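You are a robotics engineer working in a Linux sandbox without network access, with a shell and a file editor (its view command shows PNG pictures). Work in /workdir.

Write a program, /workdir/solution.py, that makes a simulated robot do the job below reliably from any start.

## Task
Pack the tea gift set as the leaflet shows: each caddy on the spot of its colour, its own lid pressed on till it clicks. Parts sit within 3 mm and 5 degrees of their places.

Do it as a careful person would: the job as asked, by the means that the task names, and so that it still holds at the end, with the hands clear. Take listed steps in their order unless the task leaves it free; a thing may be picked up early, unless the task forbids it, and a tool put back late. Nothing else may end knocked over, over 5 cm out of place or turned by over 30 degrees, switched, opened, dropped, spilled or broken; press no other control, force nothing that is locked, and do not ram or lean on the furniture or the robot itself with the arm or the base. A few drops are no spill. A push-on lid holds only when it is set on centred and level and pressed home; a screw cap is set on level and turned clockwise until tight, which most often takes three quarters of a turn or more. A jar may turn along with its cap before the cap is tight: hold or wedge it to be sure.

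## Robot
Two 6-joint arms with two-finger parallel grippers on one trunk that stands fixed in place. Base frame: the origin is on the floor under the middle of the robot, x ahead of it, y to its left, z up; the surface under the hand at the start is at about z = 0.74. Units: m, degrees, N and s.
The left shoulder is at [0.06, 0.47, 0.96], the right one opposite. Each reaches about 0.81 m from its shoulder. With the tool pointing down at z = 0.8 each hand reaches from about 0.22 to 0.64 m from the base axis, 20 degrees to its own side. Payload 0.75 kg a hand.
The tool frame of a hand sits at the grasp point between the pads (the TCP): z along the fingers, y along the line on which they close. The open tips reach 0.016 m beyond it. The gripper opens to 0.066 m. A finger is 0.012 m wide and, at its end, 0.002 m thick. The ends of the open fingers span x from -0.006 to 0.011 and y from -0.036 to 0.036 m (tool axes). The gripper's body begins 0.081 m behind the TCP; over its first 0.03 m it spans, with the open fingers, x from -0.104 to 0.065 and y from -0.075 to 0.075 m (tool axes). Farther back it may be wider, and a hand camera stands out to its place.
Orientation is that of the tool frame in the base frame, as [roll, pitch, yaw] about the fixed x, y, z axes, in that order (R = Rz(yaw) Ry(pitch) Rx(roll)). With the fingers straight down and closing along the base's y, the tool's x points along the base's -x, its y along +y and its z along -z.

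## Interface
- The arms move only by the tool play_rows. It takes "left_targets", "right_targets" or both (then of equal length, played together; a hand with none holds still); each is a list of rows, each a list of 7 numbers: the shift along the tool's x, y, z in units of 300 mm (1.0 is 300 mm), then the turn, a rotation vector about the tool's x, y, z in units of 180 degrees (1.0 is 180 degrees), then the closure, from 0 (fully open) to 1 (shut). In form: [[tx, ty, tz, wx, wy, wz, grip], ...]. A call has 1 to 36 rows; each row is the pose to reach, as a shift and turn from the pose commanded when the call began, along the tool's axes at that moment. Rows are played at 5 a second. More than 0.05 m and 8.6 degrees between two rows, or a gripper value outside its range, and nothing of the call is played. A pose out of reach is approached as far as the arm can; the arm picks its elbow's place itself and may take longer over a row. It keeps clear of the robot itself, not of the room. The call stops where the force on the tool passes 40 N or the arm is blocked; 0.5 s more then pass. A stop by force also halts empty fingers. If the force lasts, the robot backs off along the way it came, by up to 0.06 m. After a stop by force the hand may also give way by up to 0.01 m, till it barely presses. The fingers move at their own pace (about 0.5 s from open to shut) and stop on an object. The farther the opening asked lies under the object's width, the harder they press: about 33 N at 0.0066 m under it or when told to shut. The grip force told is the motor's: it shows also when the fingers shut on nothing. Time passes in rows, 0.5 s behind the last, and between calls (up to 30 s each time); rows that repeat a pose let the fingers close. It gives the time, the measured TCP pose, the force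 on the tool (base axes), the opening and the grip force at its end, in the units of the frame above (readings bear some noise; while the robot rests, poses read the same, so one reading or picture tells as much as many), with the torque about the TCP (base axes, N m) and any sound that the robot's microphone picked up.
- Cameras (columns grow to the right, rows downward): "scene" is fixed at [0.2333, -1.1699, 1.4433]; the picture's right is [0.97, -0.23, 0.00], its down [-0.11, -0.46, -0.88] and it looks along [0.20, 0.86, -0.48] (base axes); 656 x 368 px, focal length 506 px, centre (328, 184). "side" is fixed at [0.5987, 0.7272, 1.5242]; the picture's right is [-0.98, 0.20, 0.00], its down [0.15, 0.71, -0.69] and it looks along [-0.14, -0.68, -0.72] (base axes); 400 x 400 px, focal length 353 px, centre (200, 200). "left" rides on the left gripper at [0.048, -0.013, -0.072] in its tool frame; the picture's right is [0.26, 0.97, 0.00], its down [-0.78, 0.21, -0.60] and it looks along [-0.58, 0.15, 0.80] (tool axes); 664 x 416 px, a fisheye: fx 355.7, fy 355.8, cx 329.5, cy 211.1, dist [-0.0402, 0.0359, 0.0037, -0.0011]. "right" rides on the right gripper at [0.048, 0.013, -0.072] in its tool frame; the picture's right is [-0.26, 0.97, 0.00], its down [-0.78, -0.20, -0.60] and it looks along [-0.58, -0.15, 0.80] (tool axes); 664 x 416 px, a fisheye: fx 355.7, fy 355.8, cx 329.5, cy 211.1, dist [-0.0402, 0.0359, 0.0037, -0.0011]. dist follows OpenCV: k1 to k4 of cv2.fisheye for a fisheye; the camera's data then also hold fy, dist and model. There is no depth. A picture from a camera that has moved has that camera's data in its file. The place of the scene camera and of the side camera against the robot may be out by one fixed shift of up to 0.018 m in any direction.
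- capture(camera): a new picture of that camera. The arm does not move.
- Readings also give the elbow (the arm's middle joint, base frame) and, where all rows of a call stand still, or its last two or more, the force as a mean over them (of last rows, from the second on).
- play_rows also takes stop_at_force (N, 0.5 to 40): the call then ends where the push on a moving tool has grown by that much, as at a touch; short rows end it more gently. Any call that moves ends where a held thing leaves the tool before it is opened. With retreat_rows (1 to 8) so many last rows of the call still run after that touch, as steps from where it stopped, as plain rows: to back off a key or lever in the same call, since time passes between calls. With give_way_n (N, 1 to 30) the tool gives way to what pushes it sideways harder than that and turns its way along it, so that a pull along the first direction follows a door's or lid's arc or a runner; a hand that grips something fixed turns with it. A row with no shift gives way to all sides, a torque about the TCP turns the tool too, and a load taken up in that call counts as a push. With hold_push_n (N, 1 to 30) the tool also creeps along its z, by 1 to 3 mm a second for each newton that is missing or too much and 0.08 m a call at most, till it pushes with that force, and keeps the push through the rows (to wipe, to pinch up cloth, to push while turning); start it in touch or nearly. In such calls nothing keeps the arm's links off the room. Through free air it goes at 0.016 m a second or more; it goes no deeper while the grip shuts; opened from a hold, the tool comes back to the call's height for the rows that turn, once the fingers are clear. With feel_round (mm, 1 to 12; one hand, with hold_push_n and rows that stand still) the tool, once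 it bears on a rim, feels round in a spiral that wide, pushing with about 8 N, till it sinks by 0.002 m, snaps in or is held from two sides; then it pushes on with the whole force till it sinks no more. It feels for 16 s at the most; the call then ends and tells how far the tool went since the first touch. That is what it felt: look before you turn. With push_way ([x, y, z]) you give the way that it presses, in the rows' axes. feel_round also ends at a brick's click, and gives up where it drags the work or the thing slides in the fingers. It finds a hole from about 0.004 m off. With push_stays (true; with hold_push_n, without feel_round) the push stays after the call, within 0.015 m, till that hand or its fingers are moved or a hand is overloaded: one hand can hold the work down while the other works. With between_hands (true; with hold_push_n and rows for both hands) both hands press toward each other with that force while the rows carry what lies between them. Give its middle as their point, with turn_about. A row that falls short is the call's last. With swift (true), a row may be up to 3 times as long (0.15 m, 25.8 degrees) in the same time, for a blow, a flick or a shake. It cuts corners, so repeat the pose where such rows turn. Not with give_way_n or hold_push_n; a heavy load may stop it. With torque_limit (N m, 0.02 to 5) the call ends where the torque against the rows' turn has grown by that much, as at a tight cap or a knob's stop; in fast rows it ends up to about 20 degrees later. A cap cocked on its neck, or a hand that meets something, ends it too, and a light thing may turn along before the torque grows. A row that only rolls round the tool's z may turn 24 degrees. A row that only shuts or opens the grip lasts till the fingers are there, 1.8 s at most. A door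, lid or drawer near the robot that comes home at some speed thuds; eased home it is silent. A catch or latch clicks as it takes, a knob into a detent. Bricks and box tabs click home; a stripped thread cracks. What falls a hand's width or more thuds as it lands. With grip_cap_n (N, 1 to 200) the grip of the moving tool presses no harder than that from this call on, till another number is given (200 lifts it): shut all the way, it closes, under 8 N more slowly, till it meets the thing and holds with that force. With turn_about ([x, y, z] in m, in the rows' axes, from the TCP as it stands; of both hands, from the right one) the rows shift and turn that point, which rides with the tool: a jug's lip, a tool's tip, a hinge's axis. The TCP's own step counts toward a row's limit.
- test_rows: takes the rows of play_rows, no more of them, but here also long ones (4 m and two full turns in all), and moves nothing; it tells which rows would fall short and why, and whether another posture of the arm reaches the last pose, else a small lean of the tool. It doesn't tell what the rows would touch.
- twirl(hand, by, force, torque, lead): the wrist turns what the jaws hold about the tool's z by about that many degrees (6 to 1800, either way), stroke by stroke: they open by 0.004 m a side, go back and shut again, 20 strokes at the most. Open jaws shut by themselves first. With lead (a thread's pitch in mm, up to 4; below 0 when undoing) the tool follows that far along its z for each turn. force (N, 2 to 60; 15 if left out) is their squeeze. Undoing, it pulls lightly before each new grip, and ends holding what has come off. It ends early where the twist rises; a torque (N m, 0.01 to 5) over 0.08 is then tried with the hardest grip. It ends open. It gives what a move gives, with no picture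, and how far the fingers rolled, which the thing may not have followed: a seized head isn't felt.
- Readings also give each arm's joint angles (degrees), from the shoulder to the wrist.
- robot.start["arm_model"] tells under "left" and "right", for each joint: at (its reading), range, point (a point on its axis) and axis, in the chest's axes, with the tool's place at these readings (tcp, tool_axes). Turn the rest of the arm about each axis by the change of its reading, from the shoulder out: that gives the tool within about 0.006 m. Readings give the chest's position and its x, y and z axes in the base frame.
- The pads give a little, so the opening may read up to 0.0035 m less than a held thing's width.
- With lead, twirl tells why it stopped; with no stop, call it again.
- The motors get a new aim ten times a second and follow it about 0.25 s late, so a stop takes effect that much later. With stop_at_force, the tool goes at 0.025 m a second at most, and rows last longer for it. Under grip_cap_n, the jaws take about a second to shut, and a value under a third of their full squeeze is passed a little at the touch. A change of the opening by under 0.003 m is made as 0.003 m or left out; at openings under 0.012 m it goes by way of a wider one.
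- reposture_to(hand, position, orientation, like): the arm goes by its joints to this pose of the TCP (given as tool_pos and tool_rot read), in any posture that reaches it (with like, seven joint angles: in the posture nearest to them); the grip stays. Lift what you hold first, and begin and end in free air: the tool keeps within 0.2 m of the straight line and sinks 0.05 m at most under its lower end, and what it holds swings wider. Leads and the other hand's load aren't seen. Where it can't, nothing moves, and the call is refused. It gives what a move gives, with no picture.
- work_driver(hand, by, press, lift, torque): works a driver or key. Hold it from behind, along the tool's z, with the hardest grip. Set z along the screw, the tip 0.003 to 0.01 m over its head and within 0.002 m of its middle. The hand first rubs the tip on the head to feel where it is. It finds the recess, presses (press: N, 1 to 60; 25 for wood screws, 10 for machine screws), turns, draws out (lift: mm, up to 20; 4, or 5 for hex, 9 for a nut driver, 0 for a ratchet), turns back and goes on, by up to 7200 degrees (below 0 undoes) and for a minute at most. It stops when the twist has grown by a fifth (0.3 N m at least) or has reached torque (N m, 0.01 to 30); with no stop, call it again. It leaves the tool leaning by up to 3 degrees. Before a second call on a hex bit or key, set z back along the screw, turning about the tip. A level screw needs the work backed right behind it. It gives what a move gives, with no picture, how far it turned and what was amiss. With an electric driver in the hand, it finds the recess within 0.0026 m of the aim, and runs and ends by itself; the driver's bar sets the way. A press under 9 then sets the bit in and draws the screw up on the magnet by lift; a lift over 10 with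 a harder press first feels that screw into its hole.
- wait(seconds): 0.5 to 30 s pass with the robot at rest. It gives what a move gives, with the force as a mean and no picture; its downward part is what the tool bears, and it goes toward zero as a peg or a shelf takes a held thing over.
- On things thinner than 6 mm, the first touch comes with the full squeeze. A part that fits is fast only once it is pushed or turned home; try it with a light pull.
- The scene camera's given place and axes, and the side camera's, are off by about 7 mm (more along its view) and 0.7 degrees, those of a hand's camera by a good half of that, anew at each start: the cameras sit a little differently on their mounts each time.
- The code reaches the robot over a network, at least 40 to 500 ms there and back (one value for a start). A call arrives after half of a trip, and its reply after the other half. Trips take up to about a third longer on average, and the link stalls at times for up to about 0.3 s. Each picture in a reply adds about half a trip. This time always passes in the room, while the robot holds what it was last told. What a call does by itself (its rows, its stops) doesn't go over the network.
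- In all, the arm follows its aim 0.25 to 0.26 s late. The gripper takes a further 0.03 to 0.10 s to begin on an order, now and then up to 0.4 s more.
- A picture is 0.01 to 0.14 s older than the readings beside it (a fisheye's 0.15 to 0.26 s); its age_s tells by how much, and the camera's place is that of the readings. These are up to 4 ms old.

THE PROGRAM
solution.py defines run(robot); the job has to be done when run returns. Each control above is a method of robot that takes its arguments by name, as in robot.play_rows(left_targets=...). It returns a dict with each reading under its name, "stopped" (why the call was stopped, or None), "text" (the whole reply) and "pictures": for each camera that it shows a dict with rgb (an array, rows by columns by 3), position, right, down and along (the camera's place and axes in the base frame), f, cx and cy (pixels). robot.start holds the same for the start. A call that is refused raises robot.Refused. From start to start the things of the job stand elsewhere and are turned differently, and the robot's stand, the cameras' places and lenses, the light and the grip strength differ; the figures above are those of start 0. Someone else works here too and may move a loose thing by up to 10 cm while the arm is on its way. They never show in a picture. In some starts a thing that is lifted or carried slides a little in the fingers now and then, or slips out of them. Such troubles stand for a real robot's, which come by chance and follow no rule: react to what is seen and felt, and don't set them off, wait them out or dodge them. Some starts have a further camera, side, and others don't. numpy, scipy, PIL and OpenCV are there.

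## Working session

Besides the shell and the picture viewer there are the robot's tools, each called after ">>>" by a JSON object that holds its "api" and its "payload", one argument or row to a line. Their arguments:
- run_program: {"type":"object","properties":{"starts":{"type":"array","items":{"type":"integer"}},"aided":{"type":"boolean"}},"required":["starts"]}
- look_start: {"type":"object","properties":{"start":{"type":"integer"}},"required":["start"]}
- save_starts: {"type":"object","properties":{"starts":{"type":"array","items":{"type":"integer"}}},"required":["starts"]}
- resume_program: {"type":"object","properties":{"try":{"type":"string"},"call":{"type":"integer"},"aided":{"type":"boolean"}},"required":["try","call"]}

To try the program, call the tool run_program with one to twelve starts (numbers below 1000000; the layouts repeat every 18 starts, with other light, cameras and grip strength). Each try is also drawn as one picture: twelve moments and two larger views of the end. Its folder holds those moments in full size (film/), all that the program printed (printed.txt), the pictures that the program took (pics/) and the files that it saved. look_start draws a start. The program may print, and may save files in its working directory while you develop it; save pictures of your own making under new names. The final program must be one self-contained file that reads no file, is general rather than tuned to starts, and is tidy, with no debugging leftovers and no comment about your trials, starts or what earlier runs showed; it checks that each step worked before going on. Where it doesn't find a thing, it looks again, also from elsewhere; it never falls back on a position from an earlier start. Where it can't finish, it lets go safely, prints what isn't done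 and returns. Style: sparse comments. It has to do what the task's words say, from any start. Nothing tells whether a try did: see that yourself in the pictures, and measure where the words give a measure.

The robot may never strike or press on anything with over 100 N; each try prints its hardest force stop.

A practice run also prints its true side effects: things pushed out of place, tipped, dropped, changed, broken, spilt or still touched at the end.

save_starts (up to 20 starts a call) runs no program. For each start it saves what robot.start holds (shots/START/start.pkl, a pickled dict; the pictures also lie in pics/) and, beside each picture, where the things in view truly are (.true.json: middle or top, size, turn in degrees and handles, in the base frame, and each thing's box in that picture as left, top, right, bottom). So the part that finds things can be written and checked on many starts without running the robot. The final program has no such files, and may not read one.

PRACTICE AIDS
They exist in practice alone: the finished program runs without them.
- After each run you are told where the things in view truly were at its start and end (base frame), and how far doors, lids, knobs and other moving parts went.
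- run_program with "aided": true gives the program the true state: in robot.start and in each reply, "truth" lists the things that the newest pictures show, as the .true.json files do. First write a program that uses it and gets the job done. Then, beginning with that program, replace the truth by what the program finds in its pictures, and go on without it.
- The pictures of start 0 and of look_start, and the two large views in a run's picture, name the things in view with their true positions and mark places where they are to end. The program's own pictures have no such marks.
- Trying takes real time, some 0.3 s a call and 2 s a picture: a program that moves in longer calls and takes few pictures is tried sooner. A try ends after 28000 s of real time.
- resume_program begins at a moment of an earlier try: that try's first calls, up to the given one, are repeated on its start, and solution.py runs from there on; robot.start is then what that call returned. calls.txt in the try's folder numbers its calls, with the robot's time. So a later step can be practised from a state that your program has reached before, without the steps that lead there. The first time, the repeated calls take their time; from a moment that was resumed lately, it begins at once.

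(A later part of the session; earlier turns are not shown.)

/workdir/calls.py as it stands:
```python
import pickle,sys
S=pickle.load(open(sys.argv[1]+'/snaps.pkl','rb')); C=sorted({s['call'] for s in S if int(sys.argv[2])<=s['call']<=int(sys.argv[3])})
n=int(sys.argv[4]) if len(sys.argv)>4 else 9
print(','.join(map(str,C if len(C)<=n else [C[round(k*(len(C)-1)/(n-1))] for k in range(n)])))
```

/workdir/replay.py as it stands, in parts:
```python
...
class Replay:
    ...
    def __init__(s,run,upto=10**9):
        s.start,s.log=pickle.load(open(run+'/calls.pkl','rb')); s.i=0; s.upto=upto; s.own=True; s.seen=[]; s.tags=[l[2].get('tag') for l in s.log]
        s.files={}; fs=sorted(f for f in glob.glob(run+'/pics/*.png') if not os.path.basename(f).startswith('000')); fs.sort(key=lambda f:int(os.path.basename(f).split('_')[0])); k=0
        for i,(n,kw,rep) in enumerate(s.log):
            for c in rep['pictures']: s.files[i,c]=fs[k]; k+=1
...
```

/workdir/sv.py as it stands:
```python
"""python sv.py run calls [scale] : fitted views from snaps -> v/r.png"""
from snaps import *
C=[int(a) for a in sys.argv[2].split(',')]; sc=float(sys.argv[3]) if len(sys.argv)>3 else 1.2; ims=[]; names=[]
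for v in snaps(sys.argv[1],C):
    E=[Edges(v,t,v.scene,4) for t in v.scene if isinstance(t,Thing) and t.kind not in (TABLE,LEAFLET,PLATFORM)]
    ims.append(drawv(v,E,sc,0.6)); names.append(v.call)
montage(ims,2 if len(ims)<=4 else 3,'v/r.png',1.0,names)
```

>>> {"api": "run_program", "payload": {
  "starts": [61200,61201,61202,61203,61204,61205,61206,61207,61208,61209,61210,61211]
}}

```text
start 61200: the program ran to its end; ended at 1137 s after 575 calls; force stops 0; side effects: none; picture: runs/040_start61200/film.png
truly, at the start (base frame, m): long divider middle [0.485, -0.22, 0.765], turned 0.0 degrees; short divider middle [0.33, -0.02, 0.765], turned -90.0 degrees; short divider middle [0.37, -0.02, 0.765], turned -90.0 degrees; short divider middle [0.41, -0.02, 0.765], turned -90.0 degrees; green tea caddy middle [0.518, 0.427, 0.778], turned -141.0 degrees; tea cup middle [0.639, 0.237, 0.773], turned 40.0 degrees; blue tea caddy middle [0.525, 0.28, 0.778], turned -90.0 degrees; tea cup middle [0.525, 0.195, 0.773], turned -90.0 degrees; orange tea caddy middle [0.619, 0.444, 0.775], turned 30.0 degrees; tea cup middle [0.431, 0.208, 0.773], turned 61.0 degrees; black tea caddy middle [0.423, 0.378, 0.778], turned -74.0 degrees; tea cup middle [0.31, 0.414, 0.773], turned 24.0 degrees; case cover middle [0.487, -0.41, 0.803], turned -1.0 degrees; green caddy lid middle [0.597, 0.329, 0.756], turned 73.0 degrees; blue caddy lid middle [0.325, 0.342, 0.756], turned -86.0 degrees; orange caddy lid middle [0.355, 0.186, 0.756], turned -81.0 degrees
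truly, at the end (base frame, m): long divider middle [0.538, -0.021, 0.773], turned 90.0 degrees; short divider middle [0.538, -0.087, 0.773], turned 180.0 degrees; short divider middle [0.538, 0.046, 0.773], turned 0.0 degrees; short divider middle [0.538, -0.021, 0.773], turned 180.0 degrees; green tea caddy middle [0.572, 0.078, 0.786], turned 174.0 degrees; tea cup middle [0.506, 0.078, 0.781], turned 10.0 degrees; blue tea caddy middle [0.57, 0.012, 0.786], turned -151.0 degrees; tea cup middle [0.505, 0.012, 0.781], turned -105.0 degrees; orange tea caddy middle [0.571, -0.053, 0.786], turned -43.0 degrees; tea cup middle [0.506, -0.054, 0.781], turned 16.0 degrees; black tea caddy middle [0.571, -0.119, 0.786], turned -119.0 degrees; tea cup middle [0.506, -0.119, 0.781], turned -110.0 degrees; case cover middle [0.537, -0.022, 0.811], turned 90.0 degrees; green caddy lid middle [0.572, 0.078, 0.812], turned 59.0 degrees; blue caddy lid middle [0.57, 0.012, 0.812], turned 169.0 degrees; orange caddy lid middle [0.571, -0.053, 0.812], turned 175.0 degrees

start 61201: the program ran to its end; ended at 1908 s after 746 calls; force stops 0; side effects: tea caddy3 on the floor; picture: runs/040_start61201/film.png
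truly, at the start (base frame, m): long divider middle [0.485, -0.27, 0.765], turned 0.0 degrees; short divider middle [0.33, -0.07, 0.765], turned -90.0 degrees; short divider middle [0.37, -0.07, 0.765], turned -90.0 degrees; short divider middle [0.41, -0.07, 0.765], turned -90.0 degrees; green tea caddy middle [0.445, 0.267, 0.778], turned 146.0 degrees; tea cup middle [0.603, 0.164, 0.773], turned 12.0 degrees; blue tea caddy middle [0.679, 0.299, 0.775], turned -165.0 degrees; tea cup middle [0.399, 0.438, 0.763], turned -15.0 degrees; orange tea caddy middle [0.441, 0.151, 0.778], turned -26.0 degrees; tea cup middle [0.381, 0.043, 0.773], turned 75.0 degrees; black tea caddy middle [0.321, 0.222, 0.778], turned -15.0 degrees; tea cup middle [0.345, -0.186, 0.773], turned 54.0 degrees; case cover middle [0.518, -0.457, 0.803], turned 172.0 degrees; green caddy lid middle [0.534, 0.313, 0.756], turned -122.0 degrees; blue caddy lid middle [0.466, 0.4, 0.752], turned -1.0 degrees; orange caddy lid middle [0.579, 0.395, 0.753], turned 111.0 degrees
truly, at the end (base frame, m): long divider middle [0.54, -0.07, 0.773], turned 90.0 degrees; short divider middle [0.54, -0.136, 0.773], turned 180.0 degrees; short divider middle [0.54, -0.07, 0.773], turned 180.0 degrees; short divider middle [0.54, -0.004, 0.773], turned 0.0 degrees; green tea caddy middle [0.574, 0.028, 0.786], turned 87.0 degrees; tea cup middle [0.603, 0.164, 0.773], turned 12.0 degrees; blue tea caddy middle [0.573, -0.037, 0.786], turned 165.0 degrees; tea cup middle [0.399, 0.438, 0.763], turned -15.0 degrees; orange tea caddy middle [0.572, -0.103, 0.786], turned -25.0 degrees; tea cup middle [0.381, 0.043, 0.773], turned 75.0 degrees; black tea caddy middle [0.332, 0.4, 0.024], turned 128.0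 degrees; tea cup middle [0.345, -0.186, 0.773], turned 54.0 degrees; case cover middle [0.518, -0.457, 0.803], turned 172.0 degrees; green caddy lid middle [0.534, 0.313, 0.756], turned -122.0 degrees; blue caddy lid middle [0.466, 0.4, 0.752], turned -1.0 degrees; orange caddy lid middle [0.579, 0.395, 0.753], turned 111.0 degrees
Stopped: something has moved. Not packed: black caddy, green lid, blue lid, orange lid, black lid, cup, cup, cup, cup, cover.

start 61202: the program ran to its end; ended at 1186 s after 545 calls; force stops 0; side effects: none; picture: runs/040_start61202/film.png
truly, at the start (base frame, m): long divider middle [0.485, -0.22, 0.765], turned 0.0 degrees; short divider middle [0.33, -0.02, 0.765], turned -90.0 degrees; short divider middle [0.37, -0.02, 0.765], turned -90.0 degrees; short divider middle [0.41, -0.02, 0.765], turned -90.0 degrees; green tea caddy middle [0.605, 0.28, 0.778], turned -90.0 degrees; tea cup middle [0.589, 0.176, 0.773], turned -80.0 degrees; blue tea caddy middle [0.525, 0.28, 0.778], turned -90.0 degrees; tea cup middle [0.373, 0.449, 0.764], turned 15.0 degrees; orange tea caddy middle [0.388, 0.29, 0.778], turned 0.0 degrees; tea cup middle [0.362, 0.373, 0.773], turned 165.0 degrees; black tea caddy middle [0.361, 0.122, 0.778], turned 43.0 degrees; tea cup middle [0.349, 0.215, 0.773], turned -141.0 degrees; case cover middle [0.474, -0.38, 0.803], turned -15.0 degrees; green caddy lid middle [0.643, 0.436, 0.754], turned 112.0 degrees; blue caddy lid middle [0.517, 0.396, 0.756], turned 52.0 degrees; orange caddy lid middle [0.445, 0.365, 0.756], turned 90.0 degrees
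truly, at the end (base frame, m): long divider middle [0.538, -0.021, 0.773], turned 90.0 degrees; short divider middle [0.537, -0.088, 0.773], turned 180.0 degrees; short divider middle [0.538, 0.044, 0.773], turned 0.0 degrees; short divider middle [0.538, -0.022, 0.773], turned 180.0 degrees; green tea caddy middle [0.571, 0.078, 0.786], turned -120.0 degrees; tea cup middle [0.506, 0.012, 0.781], turned -95.0 degrees; blue tea caddy middle [0.571, 0.012, 0.786], turned 149.0 degrees; tea cup middle [0.505, -0.12, 0.781], turned -45.0 degrees; orange tea caddy middle [0.57, -0.053, 0.786], turned -29.0 degrees; tea cup middle [0.506, 0.078, 0.781], turned 135.0 degrees; black tea caddy middle [0.572, -0.121, 0.786], turned 28.0 degrees; tea cup middle [0.506, -0.054, 0.781], turned 129.0 degrees; case cover middle [0.538, -0.022, 0.811], turned 90.0 degrees; green caddy lid middle [0.571, 0.078, 0.812], turned 20.0 degrees; blue caddy lid middle [0.571, 0.012, 0.812], turned 111.0 degrees; orange caddy lid middle [0.57, -0.053, 0.812], turned -45.0 degrees

start 61203: the program ran to its end; ended at 1343 s after 656 calls; force stops 0; side effects: none; picture: runs/040_start61203/film.png
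truly, at the start (base frame, m): long divider middle [0.535, -0.22, 0.765], turned 0.0 degrees; short divider middle [0.38, -0.02, 0.765], turned -90.0 degrees; short divider middle [0.42, -0.02, 0.765], turned -90.0 degrees; short divider middle [0.46, -0.02, 0.765], turned -90.0 degrees; green tea caddy middle [0.692, 0.453, 0.773], turned -26.0 degrees; tea cup middle [0.764, 0.341, 0.763], turned -106.0 degrees; blue tea caddy middle [0.605, 0.447, 0.774], turned -66.0 degrees; tea cup middle [0.642, 0.176, 0.773], turned 141.0 degrees; orange tea caddy middle [0.491, 0.296, 0.778], turned 14.0 degrees; tea cup middle [0.36, 0.16, 0.773], turned -115.0 degrees; black tea caddy middle [0.574, 0.275, 0.778], turned -62.0 degrees; tea cup middle [0.377, 0.263, 0.773], turned 159.0 degrees; case cover middle [0.527, -0.434, 0.803], turned -74.0 degrees; green caddy lid middle [0.657, 0.262, 0.756], turned 3.0 degrees; blue caddy lid middle [0.442, 0.107, 0.756], turned -39.0 degrees; orange caddy lid middle [0.468, 0.399, 0.756], turned 165.0 degrees
truly, at the end (base frame, m): long divider middle [0.589, -0.02, 0.773], turned 90.0 degrees; short divider middle [0.588, -0.086, 0.773], turned 180.0 degrees; short divider middle [0.588, 0.046, 0.773], turned 0.0 degrees; short divider middle [0.589, -0.02, 0.773], turned 180.0 degrees; green tea caddy middle [0.623, 0.079, 0.786], turned -87.0 degrees; tea cup middle [0.555, -0.119, 0.781], turned 137.0 degrees; blue tea caddy middle [0.622, 0.014, 0.786], turned 158.0 degrees; tea cup middle [0.557, 0.013, 0.781], turned 126.0 degrees; orange tea caddy middle [0.622, -0.052, 0.786], turned -32.0 degrees; tea cup middle [0.556, -0.052, 0.781], turned -130.0 degrees; black tea caddy middle [0.621, -0.118, 0.786],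 turned -107.0 degrees; tea cup middle [0.556, 0.079, 0.781], turned 115.0 degrees; case cover middle [0.588, -0.021, 0.811], turned 90.0 degrees; green caddy lid middle [0.623, 0.079, 0.812], turned -11.0 degrees; blue caddy lid middle [0.622, 0.014, 0.812], turned -129.0 degrees; orange caddy lid middle [0.622, -0.052, 0.812], turned 104.0 degrees

start 61204: the program ran to its end; ended at 1123 s after 522 calls; force stops 0; side effects: none; picture: runs/040_start61204/film.png
truly, at the start (base frame, m): long divider middle [0.485, -0.22, 0.765], turned 0.0 degrees; short divider middle [0.33, -0.02, 0.765], turned -90.0 degrees; short divider middle [0.37, -0.02, 0.765], turned -90.0 degrees; short divider middle [0.41, -0.02, 0.765], turned -90.0 degrees; green tea caddy middle [0.592, 0.28, 0.778], turned 1.0 degrees; tea cup middle [0.633, 0.198, 0.773], turned 177.0 degrees; blue tea caddy middle [0.644, 0.361, 0.778], turned -146.0 degrees; tea cup middle [0.517, 0.235, 0.773], turned -25.0 degrees; orange tea caddy middle [0.568, 0.444, 0.775], turned 83.0 degrees; tea cup middle [0.425, 0.261, 0.773], turned 140.0 degrees; black tea caddy middle [0.316, 0.099, 0.778], turned 166.0 degrees; tea cup middle [0.33, 0.173, 0.773], turned 163.0 degrees; case cover middle [0.434, -0.406, 0.803], turned -121.0 degrees; green caddy lid middle [0.652, 0.446, 0.752], turned -28.0 degrees; blue caddy lid middle [0.518, 0.319, 0.756], turned 14.0 degrees; orange caddy lid middle [0.331, 0.25, 0.756], turned -71.0 degrees
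truly, at the end (base frame, m): long divider middle [0.536, -0.021, 0.773], turned 90.0 degrees; short divider middle [0.536, -0.087, 0.773], turned 180.0 degrees; short divider middle [0.536, 0.046, 0.773], turned 0.0 degrees; short divider middle [0.536, -0.021, 0.773], turned 180.0 degrees; green tea caddy middle [0.569, 0.079, 0.786], turned -29.0 degrees; tea cup middle [0.504, -0.054, 0.781], turned 162.0 degrees; blue tea caddy middle [0.569, 0.013, 0.786], turned -176.0 degrees; tea cup middle [0.504, 0.012, 0.781], turned -40.0 degrees; orange tea caddy middle [0.569, -0.054, 0.786], turned 9.0 degrees; tea cup middle [0.503, -0.119, 0.781], turned -159.0 degrees; black tea caddy middle [0.569, -0.12, 0.786], turned 150.0 degrees; tea cup middle [0.504, 0.079, 0.781], turned 163.0 degrees; case cover middle [0.536, -0.021, 0.811], turned 90.0 degrees; green caddy lid middle [0.569, 0.079, 0.812], turned -120.0 degrees; blue caddy lid middle [0.569, 0.013, 0.812], turned 89.0 degrees; orange caddy lid middle [0.569, -0.054, 0.812], turned -11.0 degrees

start 61205: the program ran to its end; ended at 1209 s after 569 calls; force stops 0; side effects: none; picture: runs/040_start61205/film.png
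truly, at the start (base frame, m): long divider middle [0.485, -0.22, 0.765], turned 0.0 degrees; short divider middle [0.33, -0.02, 0.765], turned -90.0 degrees; short divider middle [0.37, -0.02, 0.765], turned -90.0 degrees; short divider middle [0.41, -0.02, 0.765], turned -90.0 degrees; green tea caddy middle [0.615, 0.31, 0.778], turned -131.0 degrees; tea cup middle [0.638, 0.199, 0.773], turned 134.0 degrees; blue tea caddy middle [0.346, 0.369, 0.778], turned 169.0 degrees; tea cup middle [0.478, 0.186, 0.773], turned -76.0 degrees; orange tea caddy middle [0.445, 0.28, 0.778], turned -90.0 degrees; tea cup middle [0.394, 0.105, 0.773], turned -23.0 degrees; black tea caddy middle [0.414, 0.453, 0.773], turned -55.0 degrees; tea cup middle [0.349, 0.249, 0.773], turned 43.0 degrees; case cover middle [0.509, -0.43, 0.803], turned 77.0 degrees; green caddy lid middle [0.622, 0.435, 0.755], turned -96.0 degrees; blue caddy lid middle [0.509, 0.425, 0.756], turned 95.0 degrees; orange caddy lid middle [0.309, 0.144, 0.756], turned -59.0 degrees
truly, at the end (base frame, m): long divider middle [0.538, -0.021, 0.773], turned 90.0 degrees; short divider middle [0.538, -0.087, 0.773], turned -180.0 degrees; short divider middle [0.538, 0.046, 0.773], turned 0.0 degrees; short divider middle [0.538, -0.021, 0.773], turned 180.0 degrees; green tea caddy middle [0.57, 0.078, 0.786], turned -162.0 degrees; tea cup middle [0.506, 0.078, 0.781], turned 119.0 degrees; blue tea caddy middle [0.571, 0.012, 0.786], turned 78.0 degrees; tea cup middle [0.505, -0.054, 0.781], turned 9.0 degrees; orange tea caddy middle [0.571, -0.054, 0.786], turned -59.0 degrees; tea cup middle [0.505, 0.013, 0.781], turned -23.0 degrees; black tea caddy middle [0.571, -0.119, 0.786], turned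 158.0 degrees; tea cup middle [0.505, -0.119, 0.781], turned 12.0 degrees; case cover middle [0.537, -0.021, 0.811], turned -90.0 degrees; green caddy lid middle [0.57, 0.078, 0.812], turned -171.0 degrees; blue caddy lid middle [0.571, 0.012, 0.812], turned 155.0 degrees; orange caddy lid middle [0.571, -0.054, 0.812], turned -91.0 degrees

start 61206: the program ran to its end; ended at 1259 s after 620 calls; force stops 0; side effects: none; picture: runs/040_start61206/film.png
truly, at the start (base frame, m): long divider middle [0.485, -0.32, 0.765], turned 0.0 degrees; short divider middle [0.33, -0.12, 0.765], turned -90.0 degrees; short divider middle [0.37, -0.12, 0.765], turned -90.0 degrees; short divider middle [0.41, -0.12, 0.765], turned -90.0 degrees; green tea caddy middle [0.531, 0.121, 0.778], turned 15.0 degrees; tea cup middle [0.634, 0.095, 0.773], turned 38.0 degrees; blue tea caddy middle [0.528, 0.345, 0.775], turned 176.0 degrees; tea cup middle [0.618, 0.35, 0.765], turned -116.0 degrees; orange tea caddy middle [0.405, -0.011, 0.778], turned -6.0 degrees; tea cup middle [0.445, 0.095, 0.773], turned -90.0 degrees; black tea caddy middle [0.335, 0.124, 0.778], turned 39.0 degrees; tea cup middle [0.333, 0.051, 0.773], turned -4.0 degrees; case cover middle [0.45, -0.524, 0.803], turned 33.0 degrees; green caddy lid middle [0.661, 0.19, 0.756], turned 169.0 degrees; blue caddy lid middle [0.349, 0.214, 0.756], turned 155.0 degrees; orange caddy lid middle [0.49, 0.198, 0.756], turned 160.0 degrees
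truly, at the end (base frame, m): long divider middle [0.54, -0.12, 0.773], turned 90.0 degrees; short divider middle [0.54, -0.186, 0.773], turned 180.0 degrees; short divider middle [0.54, -0.119, 0.773], turned -180.0 degrees; short divider middle [0.54, -0.054, 0.773], turned 180.0 degrees; green tea caddy middle [0.573, -0.021, 0.786], turned 76.0 degrees; tea cup middle [0.508, -0.087, 0.781], turned 9.0 degrees; blue tea caddy middle [0.573, -0.086, 0.786], turned 101.0 degrees; tea cup middle [0.507, -0.219, 0.781], turned -160.0 degrees; orange tea caddy middle [0.574, -0.153, 0.786], turned -6.0 degrees; tea cup middle [0.508, -0.021, 0.781], turned -90.0 degrees; black tea caddy middle [0.574, -0.219, 0.786], turned 25.0 degrees; tea cup middle [0.508, -0.152, 0.781], turned -19.0 degrees; case cover middle [0.539, -0.121, 0.811], turned 90.0 degrees; green caddy lid middle [0.573, -0.021, 0.812], turned 169.0 degrees; blue caddy lid middle [0.573, -0.086, 0.812], turned 139.0 degrees; orange caddy lid middle [0.574, -0.153, 0.812], turned 129.0 degrees

start 61207: the program ran to its end; ended at 1233 s after 598 calls; force stops 0; side effects: none; picture: runs/040_start61207/film.png
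truly, at the start (base frame, m): long divider middle [0.535, -0.32, 0.765], turned 0.0 degrees; short divider middle [0.38, -0.12, 0.765], turned -90.0 degrees; short divider middle [0.42, -0.12, 0.765], turned -90.0 degrees; short divider middle [0.46, -0.12, 0.765], turned -90.0 degrees; green tea caddy middle [0.655, 0.18, 0.778], turned -90.0 degrees; tea cup middle [0.667, 0.08, 0.773], turned 178.0 degrees; blue tea caddy middle [0.647, 0.344, 0.775], turned -85.0 degrees; tea cup middle [0.575, 0.095, 0.773], turned -90.0 degrees; orange tea caddy middle [0.469, 0.016, 0.778], turned 156.0 degrees; tea cup middle [0.443, 0.108, 0.773], turned -90.0 degrees; black tea caddy middle [0.357, 0.191, 0.778], turned 90.0 degrees; tea cup middle [0.366, 0.086, 0.773], turned -36.0 degrees; case cover middle [0.587, -0.532, 0.803], turned 113.0 degrees; green caddy lid middle [0.692, 0.262, 0.756], turned -159.0 degrees; blue caddy lid middle [0.546, 0.235, 0.756], turned 57.0 degrees; orange caddy lid middle [0.471, 0.254, 0.756], turned 7.0 degrees
truly, at the end (base frame, m): long divider middle [0.587, -0.121, 0.773], turned 90.0 degrees; short divider middle [0.587, -0.188, 0.773], turned -180.0 degrees; short divider middle [0.587, -0.121, 0.773], turned -180.0 degrees; short divider middle [0.587, -0.055, 0.773], turned 180.0 degrees; green tea caddy middle [0.62, -0.022, 0.786], turned -150.0 degrees; tea cup middle [0.554, -0.088, 0.781], turned 178.0 degrees; blue tea caddy middle [0.62, -0.088, 0.786], turned -160.0 degrees; tea cup middle [0.554, -0.023, 0.781], turned -105.0 degrees; orange tea caddy middle [0.62, -0.155, 0.786], turned 156.0 degrees; tea cup middle [0.555, -0.154, 0.781], turned -105.0 degrees; black tea caddy middle [0.62, -0.22, 0.786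], turned 91.0 degrees; tea cup middle [0.554, -0.22, 0.781], turned -51.0 degrees; case cover middle [0.587, -0.122, 0.811], turned -90.0 degrees; green caddy lid middle [0.62, -0.022, 0.812], turned 157.0 degrees; blue caddy lid middle [0.62, -0.088, 0.812], turned 28.0 degrees; orange caddy lid middle [0.62, -0.155, 0.812], turned -38.0 degrees

start 61208: the program ran to its end; ended at 1259 s after 549 calls; force stops 0; side effects: none; picture: runs/040_start61208/film.png
truly, at the start (base frame, m): long divider middle [0.485, -0.22, 0.765], turned 0.0 degrees; short divider middle [0.33, -0.02, 0.765], turned -90.0 degrees; short divider middle [0.37, -0.02, 0.765], turned -90.0 degrees; short divider middle [0.41, -0.02, 0.765], turned -90.0 degrees; green tea caddy middle [0.635, 0.263, 0.778], turned -73.0 degrees; tea cup middle [0.605, 0.195, 0.773], turned -90.0 degrees; blue tea caddy middle [0.458, 0.275, 0.778], turned -116.0 degrees; tea cup middle [0.541, 0.364, 0.773], turned -176.0 degrees; orange tea caddy middle [0.312, 0.444, 0.775], turned -44.0 degrees; tea cup middle [0.431, 0.473, 0.764], turned 17.0 degrees; black tea caddy middle [0.343, 0.247, 0.778], turned 153.0 degrees; tea cup middle [0.364, 0.164, 0.773], turned -139.0 degrees; case cover middle [0.546, -0.396, 0.803], turned -173.0 degrees; green caddy lid middle [0.658, 0.352, 0.756], turned -133.0 degrees; blue caddy lid middle [0.524, 0.446, 0.752], turned 165.0 degrees; orange caddy lid middle [0.473, 0.194, 0.756], turned 153.0 degrees
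truly, at the end (base frame, m): long divider middle [0.538, -0.021, 0.773], turned 90.0 degrees; short divider middle [0.538, -0.087, 0.773], turned 180.0 degrees; short divider middle [0.538, 0.045, 0.773], turned 0.0 degrees; short divider middle [0.538, -0.021, 0.773], turned -180.0 degrees; green tea caddy middle [0.571, 0.077, 0.786], turned -102.0 degrees; tea cup middle [0.506, -0.054, 0.781], turned -105.0 degrees; blue tea caddy middle [0.571, 0.013, 0.786], turned -175.0 degrees; tea cup middle [0.506, 0.078, 0.781], turned 155.0 degrees; orange tea caddy middle [0.572, -0.054, 0.786], turned -148.0 degrees; tea cup middle [0.505, -0.12, 0.781], turned -133.0 degrees; black tea caddy middle [0.57, -0.119, 0.786], turned 126.0 degrees; tea cup middle [0.505, 0.012, 0.781], turned -168.0 degrees; case cover middle [0.538, -0.022, 0.811], turned -90.0 degrees; green caddy lid middle [0.571, 0.077, 0.812], turned -147.0 degrees; blue caddy lid middle [0.571, 0.013, 0.812], turned 65.0 degrees; orange caddy lid middle [0.572, -0.054, 0.812], turned -129.0 degrees

start 61209: the program ran to its end; ended at 1196 s after 597 calls; force stops 0; side effects: none; picture: runs/040_start61209/film.png
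truly, at the start (base frame, m): long divider middle [0.485, -0.22, 0.765], turned 0.0 degrees; short divider middle [0.33, -0.02, 0.765], turned -90.0 degrees; short divider middle [0.37, -0.02, 0.765], turned -90.0 degrees; short divider middle [0.41, -0.02, 0.765], turned -90.0 degrees; green tea caddy middle [0.593, 0.291, 0.778], turned 87.0 degrees; tea cup middle [0.631, 0.169, 0.773], turned -163.0 degrees; blue tea caddy middle [0.516, 0.316, 0.778], turned -173.0 degrees; tea cup middle [0.553, 0.482, 0.763], turned 3.0 degrees; orange tea caddy middle [0.366, 0.12, 0.778], turned 5.0 degrees; tea cup middle [0.507, 0.175, 0.773], turned 66.0 degrees; black tea caddy middle [0.399, 0.428, 0.778], turned 6.0 degrees; tea cup middle [0.448, 0.356, 0.773], turned 93.0 degrees; case cover middle [0.524, -0.356, 0.803], turned -20.0 degrees; green caddy lid middle [0.647, 0.381, 0.756], turned -159.0 degrees; blue caddy lid middle [0.352, 0.289, 0.756], turned 25.0 degrees; orange caddy lid middle [0.471, 0.439, 0.754], turned -164.0 degrees
truly, at the end (base frame, m): long divider middle [0.538, -0.021, 0.773], turned 90.0 degrees; short divider middle [0.537, -0.087, 0.773], turned 180.0 degrees; short divider middle [0.537, 0.046, 0.773], turned 0.0 degrees; short divider middle [0.537, -0.021, 0.773], turned 180.0 degrees; green tea caddy middle [0.572, 0.077, 0.786], turned 57.0 degrees; tea cup middle [0.506, -0.053, 0.781], turned -179.0 degrees; blue tea caddy middle [0.571, 0.013, 0.786], turned -99.0 degrees; tea cup middle [0.505, -0.12, 0.781], turned -105.0 degrees; orange tea caddy middle [0.571, -0.054, 0.786], turned -10.0 degrees; tea cup middle [0.505, 0.012, 0.781], turned 51.0 degrees; black tea caddy middle [0.57, -0.119, 0.786], turned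 -54.0 degrees; tea cup middle [0.506, 0.079, 0.781], turned 62.0 degrees; case cover middle [0.538, -0.021, 0.811], turned 90.0 degrees; green caddy lid middle [0.572, 0.077, 0.812], turned 171.0 degrees; blue caddy lid middle [0.571, 0.013, 0.812], turned 84.0 degrees; orange caddy lid middle [0.571, -0.054, 0.812], turned 76.0 degrees

start 61210: the program ran to its end; ended at 1307 s after 670 calls; force stops 0; side effects: none; picture: runs/040_start61210/film.png
truly, at the start (base frame, m): long divider middle [0.485, -0.22, 0.765], turned 0.0 degrees; short divider middle [0.33, -0.02, 0.765], turned -90.0 degrees; short divider middle [0.37, -0.02, 0.765], turned -90.0 degrees; short divider middle [0.41, -0.02, 0.765], turned -90.0 degrees; green tea caddy middle [0.651, 0.332, 0.778], turned -41.0 degrees; tea cup middle [0.662, 0.236, 0.773], turned 81.0 degrees; blue tea caddy middle [0.355, 0.122, 0.778], turned -80.0 degrees; tea cup middle [0.637, 0.424, 0.773], turned -153.0 degrees; orange tea caddy middle [0.518, 0.192, 0.778], turned 57.0 degrees; tea cup middle [0.408, 0.219, 0.773], turned 35.0 degrees; black tea caddy middle [0.307, 0.289, 0.778], turned -119.0 degrees; tea cup middle [0.326, 0.207, 0.773], turned 85.0 degrees; case cover middle [0.479, -0.442, 0.803], turned -136.0 degrees; green caddy lid middle [0.553, 0.365, 0.756], turned -45.0 degrees; blue caddy lid middle [0.445, 0.437, 0.754], turned 30.0 degrees; orange caddy lid middle [0.406, 0.328, 0.756], turned -13.0 degrees
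truly, at the end (base frame, m): long divider middle [0.537, -0.021, 0.773], turned 90.0 degrees; short divider middle [0.537, -0.087, 0.773], turned -180.0 degrees; short divider middle [0.537, 0.046, 0.773], turned 0.0 degrees; short divider middle [0.537, -0.02, 0.773], turned 180.0 degrees; green tea caddy middle [0.571, 0.078, 0.786], turned -71.0 degrees; tea cup middle [0.504, 0.079, 0.781], turned 66.0 degrees; blue tea caddy middle [0.57, 0.012, 0.786], turned -111.0 degrees; tea cup middle [0.505, -0.119, 0.781], turned 64.0 degrees; orange tea caddy middle [0.571, -0.054, 0.786], turned 28.0 degrees; tea cup middle [0.505, 0.013, 0.781], turned 5.0 degrees; black tea caddy middle [0.572, -0.119, 0.786], turned -133.0 degrees; tea cup middle [0.505, -0.053, 0.781], turned 11.0 degrees; case cover middle [0.538, -0.021, 0.811], turned 90.0 degrees; green caddy lid middle [0.571, 0.078, 0.812], turned -75.0 degrees; blue caddy lid middle [0.57, 0.012, 0.812], turned -89.0 degrees; orange caddy lid middle [0.571, -0.054, 0.812], turned 48.0 degrees

start 61211: the program ran to its end; ended at 1303 s after 691 calls; force stops 0; side effects: none; picture: runs/040_start61211/film.png
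truly, at the start (base frame, m): long divider middle [0.485, -0.32, 0.765], turned 0.0 degrees; short divider middle [0.33, -0.12, 0.765], turned -90.0 degrees; short divider middle [0.37, -0.12, 0.765], turned -90.0 degrees; short divider middle [0.41, -0.12, 0.765], turned -90.0 degrees; green tea caddy middle [0.413, 0.025, 0.778], turned -19.0 degrees; tea cup middle [0.633, 0.08, 0.773], turned -106.0 degrees; blue tea caddy middle [0.496, 0.185, 0.778], turned 118.0 degrees; tea cup middle [0.546, 0.069, 0.773], turned -176.0 degrees; orange tea caddy middle [0.613, 0.166, 0.778], turned 3.0 degrees; tea cup middle [0.604, 0.259, 0.773], turned -74.0 degrees; black tea caddy middle [0.398, 0.344, 0.775], turned -133.0 degrees; tea cup middle [0.336, 0.029, 0.773], turned 78.0 degrees; case cover middle [0.513, -0.507, 0.803], turned 141.0 degrees; green caddy lid middle [0.505, 0.342, 0.753], turned 136.0 degrees; blue caddy lid middle [0.525, 0.265, 0.756], turned 90.0 degrees; orange caddy lid middle [0.377, 0.163, 0.756], turned 6.0 degrees
truly, at the end (base frame, m): long divider middle [0.539, -0.12, 0.773], turned 90.0 degrees; short divider middle [0.538, -0.186, 0.773], turned -180.0 degrees; short divider middle [0.539, -0.12, 0.773], turned 180.0 degrees; short divider middle [0.539, -0.054, 0.773], turned 180.0 degrees; green tea caddy middle [0.572, -0.022, 0.786], turned -19.0 degrees; tea cup middle [0.507, -0.153, 0.781], turned -150.0 degrees; blue tea caddy middle [0.572, -0.087, 0.786], turned 104.0 degrees; tea cup middle [0.507, -0.021, 0.781], turned 170.0 degrees; orange tea caddy middle [0.573, -0.153, 0.786], turned -13.0 degrees; tea cup middle [0.505, -0.219, 0.781], turned -104.0 degrees; black tea caddy middle [0.573, -0.219,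 0.786], turned 65.0 degrees; tea cup middle [0.506, -0.087, 0.781], turned 63.0 degrees; case cover middle [0.539, -0.119, 0.811], turned -90.0 degrees; green caddy lid middle [0.572, -0.022, 0.812], turned -1.0 degrees; blue caddy lid middle [0.572, -0.087, 0.812], turned 30.0 degrees; orange caddy lid middle [0.573, -0.153, 0.812], turned 51.0 degrees
```

```bash
cd /workdir; ls runs/040_start61201; head -c 600 runs/040_start61201/calls.txt; grep -n -i -E "stop|left the|thud|heard" runs/040_start61201/calls.txt | head -20; ls runs/040_start61201/pics | wc -l; ls runs/040_start61201/pics | head -5; ls runs/040_start61201/film
```

```text
calls.txt
film
film.png
pics
printed.txt
solution.py
1 4.5 s reposture_to
2 8.2 s play_rows
3 9.0 s reposture_to
4 12.3 s play_rows
5 12.4 s capture
6 17.3 s play_rows
7 17.4 s capture
8 22.6 s play_rows
9 22.7 s capture
10 26.9 s play_rows
11 26.9 s capture
12 30.1 s play_rows
13 30.2 s capture
14 35.3 s play_rows
15 35.4 s capture
16 38.8 s play_rows
17 38.9 s capture
18 42.2 s play_rows
19 42.3 s capture
20 47.3 s play_rows
21 47.4 s capture
22 50.5 s play_rows
23 50.6 s capture
24 55.0 s play_rows
25 55.1 s capture
26 65.6 s play_rows
27 70.7 s play_rows
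28 70.8 s capture
29 75.1 s play_rows
30 75.2 s capture
31 80.0 s play_rows
32 80.1 s ca682
000_left.json
000_left.png
000_right.json
000_right.png
000_scene.json
00_0s.png
01_42s.png
02_100s.png
03_185s.png
04_274s.png
05_432s.png
06_610s.png
07_956s.png
08_1126s.png
09_1333s.png
10_1662s.png
11_1908s.png
```

View /workdir/runs/040_start61201/film.png

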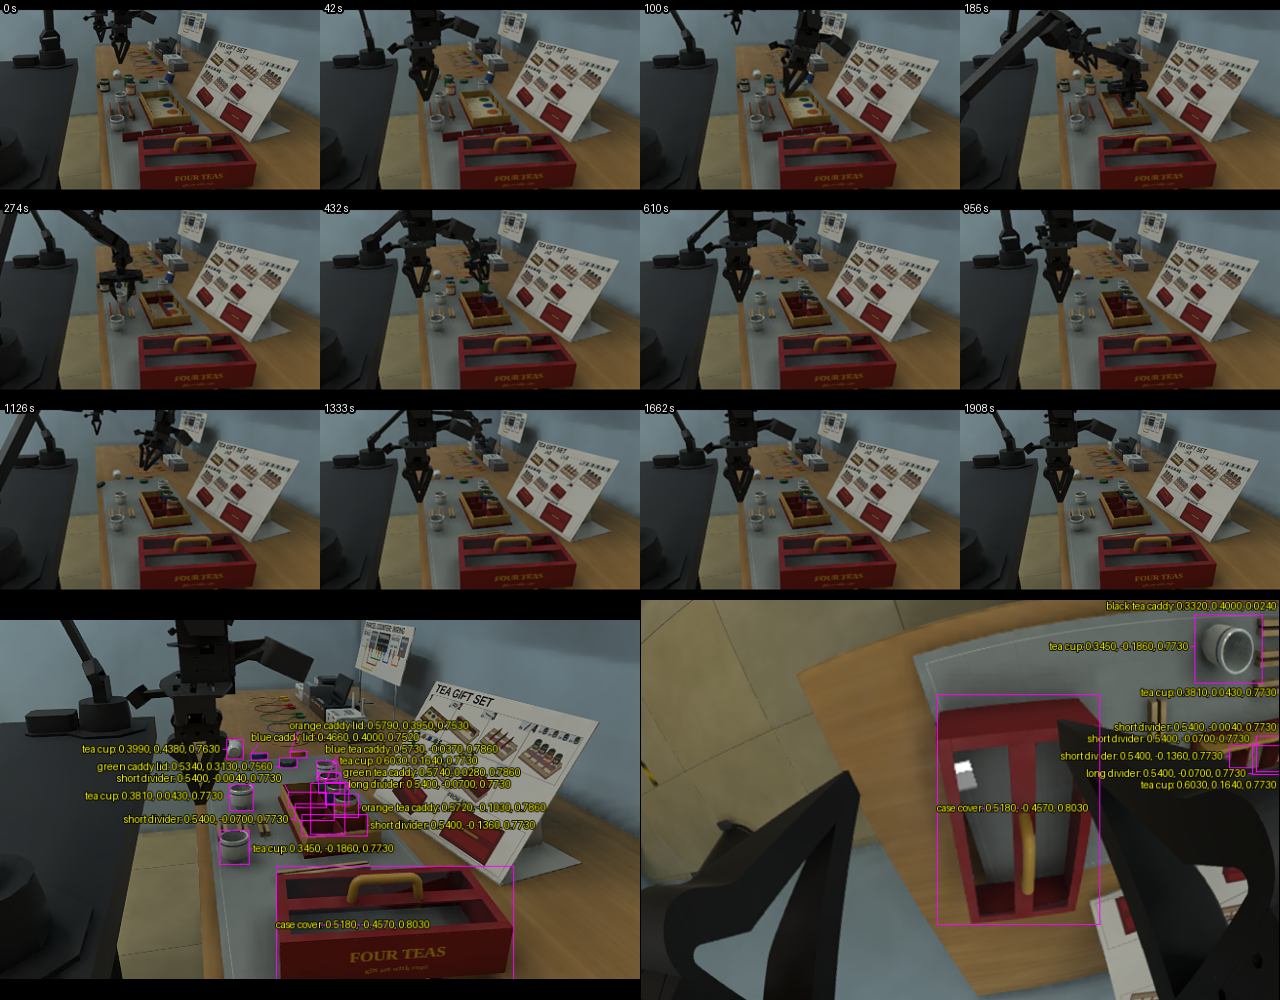

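```bash
cd /workdir && awk '$2>=440 && $2<=600' runs/040_start61201/calls.txt | awk '{printf "%s:%s%s ", $1,$2,substr($4,1,1)}'; echo; ls runs/040_start61201/pics | grep png | awk -F_ '$1>=100 && $1<=175' | tr '\n' ' '; cat runs/040_start61201/pics/$(ls runs/040_start61201/pics | grep json | sed -n 150p); cat see.sh
```

```text
204:442.5p 205:442.6c 206:449.7p 207:457.0p 208:457.1c 209:459.1p 210:459.2c 211:461.4p 212:462.6p 213:464.3p 214:465.9p 215:466.1c 216:472.6p 217:472.7c 218:474.9p 219:475.0c 220:477.0p 221:478.2p 222:479.4p 223:479.5c 224:482.1p 225:483.3p 226:484.6p 227:485.8p 228:487.0p 229:487.1c 230:490.9p 231:491.0c 232:497.9p 233:502.0p 234:502.1c 235:504.4p 236:504.5c 237:506.6p 238:508.3p 239:509.9p 240:510.0c 241:512.8p 242:513.6r 243:514.4r 244:517.0p 245:517.1c 246:520.1p 247:520.2c 248:522.9p 249:523.0c 250:530.5p 251:530.7c 252:534.9p 253:535.0c 254:537.6p 255:537.7c 256:540.6p 257:540.8c 258:544.8p 259:544.9c 260:548.4p 261:548.5c 262:552.9p 263:553.0c 264:556.5p 265:556.6c 266:579.4p 267:579.5c 268:585.7p 269:591.8p 270:591.9c 271:598.8p 
100_left.png 102_left.png 105_left.png 109_left.png 114_left.png 115_right.png 117_left.png 118_right.png 121_left.png 122_right.png 124_left.png 125_right.png 129_left.png 130_right.png 134_right.png 137_right.png 139_right.png 143_right.png 147_right.png 148_left.png 150_right.png 151_left.png 153_right.png 154_left.png 157_right.png 158_left.png 162_right.png 163_left.png 167_right.png 169_right.png 171_right.png 175_right.png {"position": [0.548, -0.3795, 1.0362], "right": [0.123, 0.9915, -0.0416], "down": [0.7425, -0.0641, 0.6668], "along": [0.6585, -0.1129, -0.7441], "f": 355.7, "cx": 329.5, "cy": 211.1, "fy": 355.8, "dist": [-0.0402, 0.0359, 0.0037, -0.0011], "model": "fisheye", "age_s": 0.173}#!/bin/bash
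# see.sh run from to [count] [scale]
export OMP_NUM_THREADS=1; cd /workdir; python sv.py runs/$1 $(python calls.py runs/$1 $2 $3 ${4:-6}) ${5:-0.8}
```

```bash
cd /workdir && export OMP_NUM_THREADS=1 && cat > pv.py <<'EOF'
"""python pv.py run from to [scale] : the program's own pictures -> v/r.png"""
import sys,glob,os,cv2,numpy as np
run,a,b=sys.argv[1],int(sys.argv[2]),int(sys.argv[3]); sc=float(sys.argv[4]) if len(sys.argv)>4 else .7
F=[f for f in sorted(glob.glob(run+'/pics/*.png'),key=lambda f:int(os.path.basename(f).split('_')[0])) if a<=int(os.path.basename(f).split('_')[0])<=b][:12]
ims=[]
for f in F:
    im=cv2.imread(f); im=np.uint8(255*(im/255.)**.7); im=cv2.resize(im,None,fx=sc,fy=sc,interpolation=cv2.INTER_AREA)
    cv2.putText(im,os.path.basename(f)[:-4],(4,18),0,.6,(0,255,255),2); ims.append(im)
n=3 if len(ims)>4 else 2
while len(ims)%n: ims.append(ims[0]*0)
cv2.imwrite('v/r.png',np.vstack([np.hstack(ims[k:k+n]) for k in range(0,len(ims),n)]))
EOF
python pv.py runs/040_start61201 231 253; for f in 234 236 240 245; do cut -c1-150 runs/040_start61201/pics/${f}_left.json; echo; done
```

```text
{"position": [0.5148, 0.0836, 0.858], "right": [0.5104, 0.8402, -0.1826], "down": [0.4789, -0.1014, 0.872], "along": [0.7142, -0.5326, -0.4542], "f": 



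cut: runs/040_start61201/pics/236_left.json: No such file or directory
cut: runs/040_start61201/pics/240_left.json: No such file or directory
cut: runs/040_start61201/pics/245_left.json: No such file or directory
```

View /workdir/v/r.png

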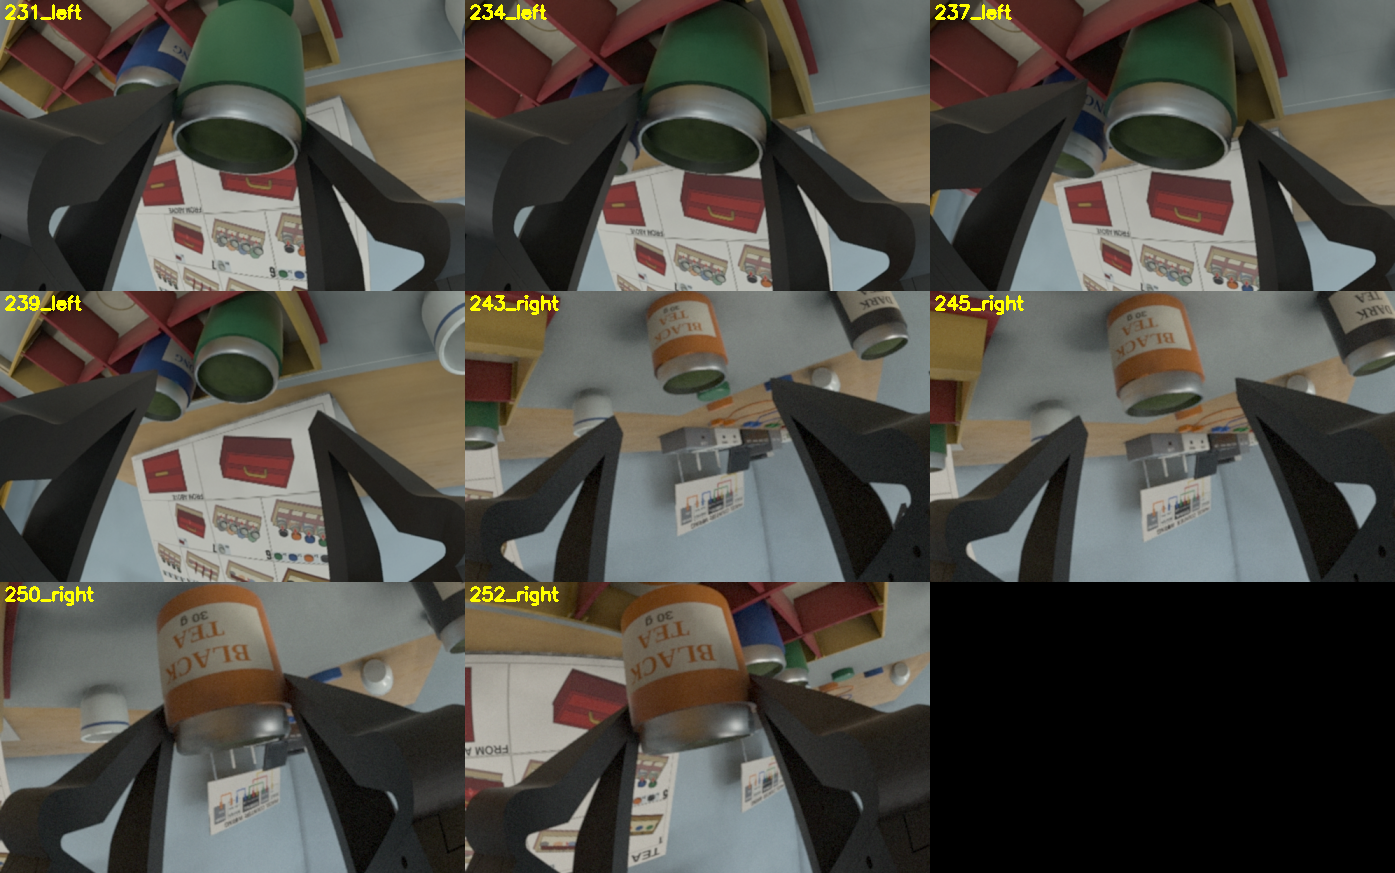

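```bash
cd /workdir && export OMP_NUM_THREADS=1 && python pv.py runs/040_start61201 262 290 0.62; for f in $(ls runs/040_start61201/pics/*.json | awk -F/ '{split($4,a,"_"); if(a[1]>=262 && a[1]<=290) print $0}'); do echo -n "$(basename $f) "; cut -c14-45 $f; echo; done | grep .
```

```text
265_right.json [0.5163, -0.1686, 0.8271], "righ
267_right.json [0.4987, -0.201, 0.8604], "right
270_left.json [0.2818, 0.2471, 0.9335], "right
272_left.json [0.2815, 0.2467, 0.9032], "right
277_left.json [0.2827, 0.2471, 0.9046], "right
282_left.json [0.1837, 0.3006, 1.0234], "right
284_left.json [0.275, 0.3025, 1.0262], "right"
286_left.json [0.3408, 0.3194, 1.0268], "right
288_left.json [0.4871, 0.4491, 1.0653], "right
290_left.json [0.5278, 0.2388, 1.0191], "right
```

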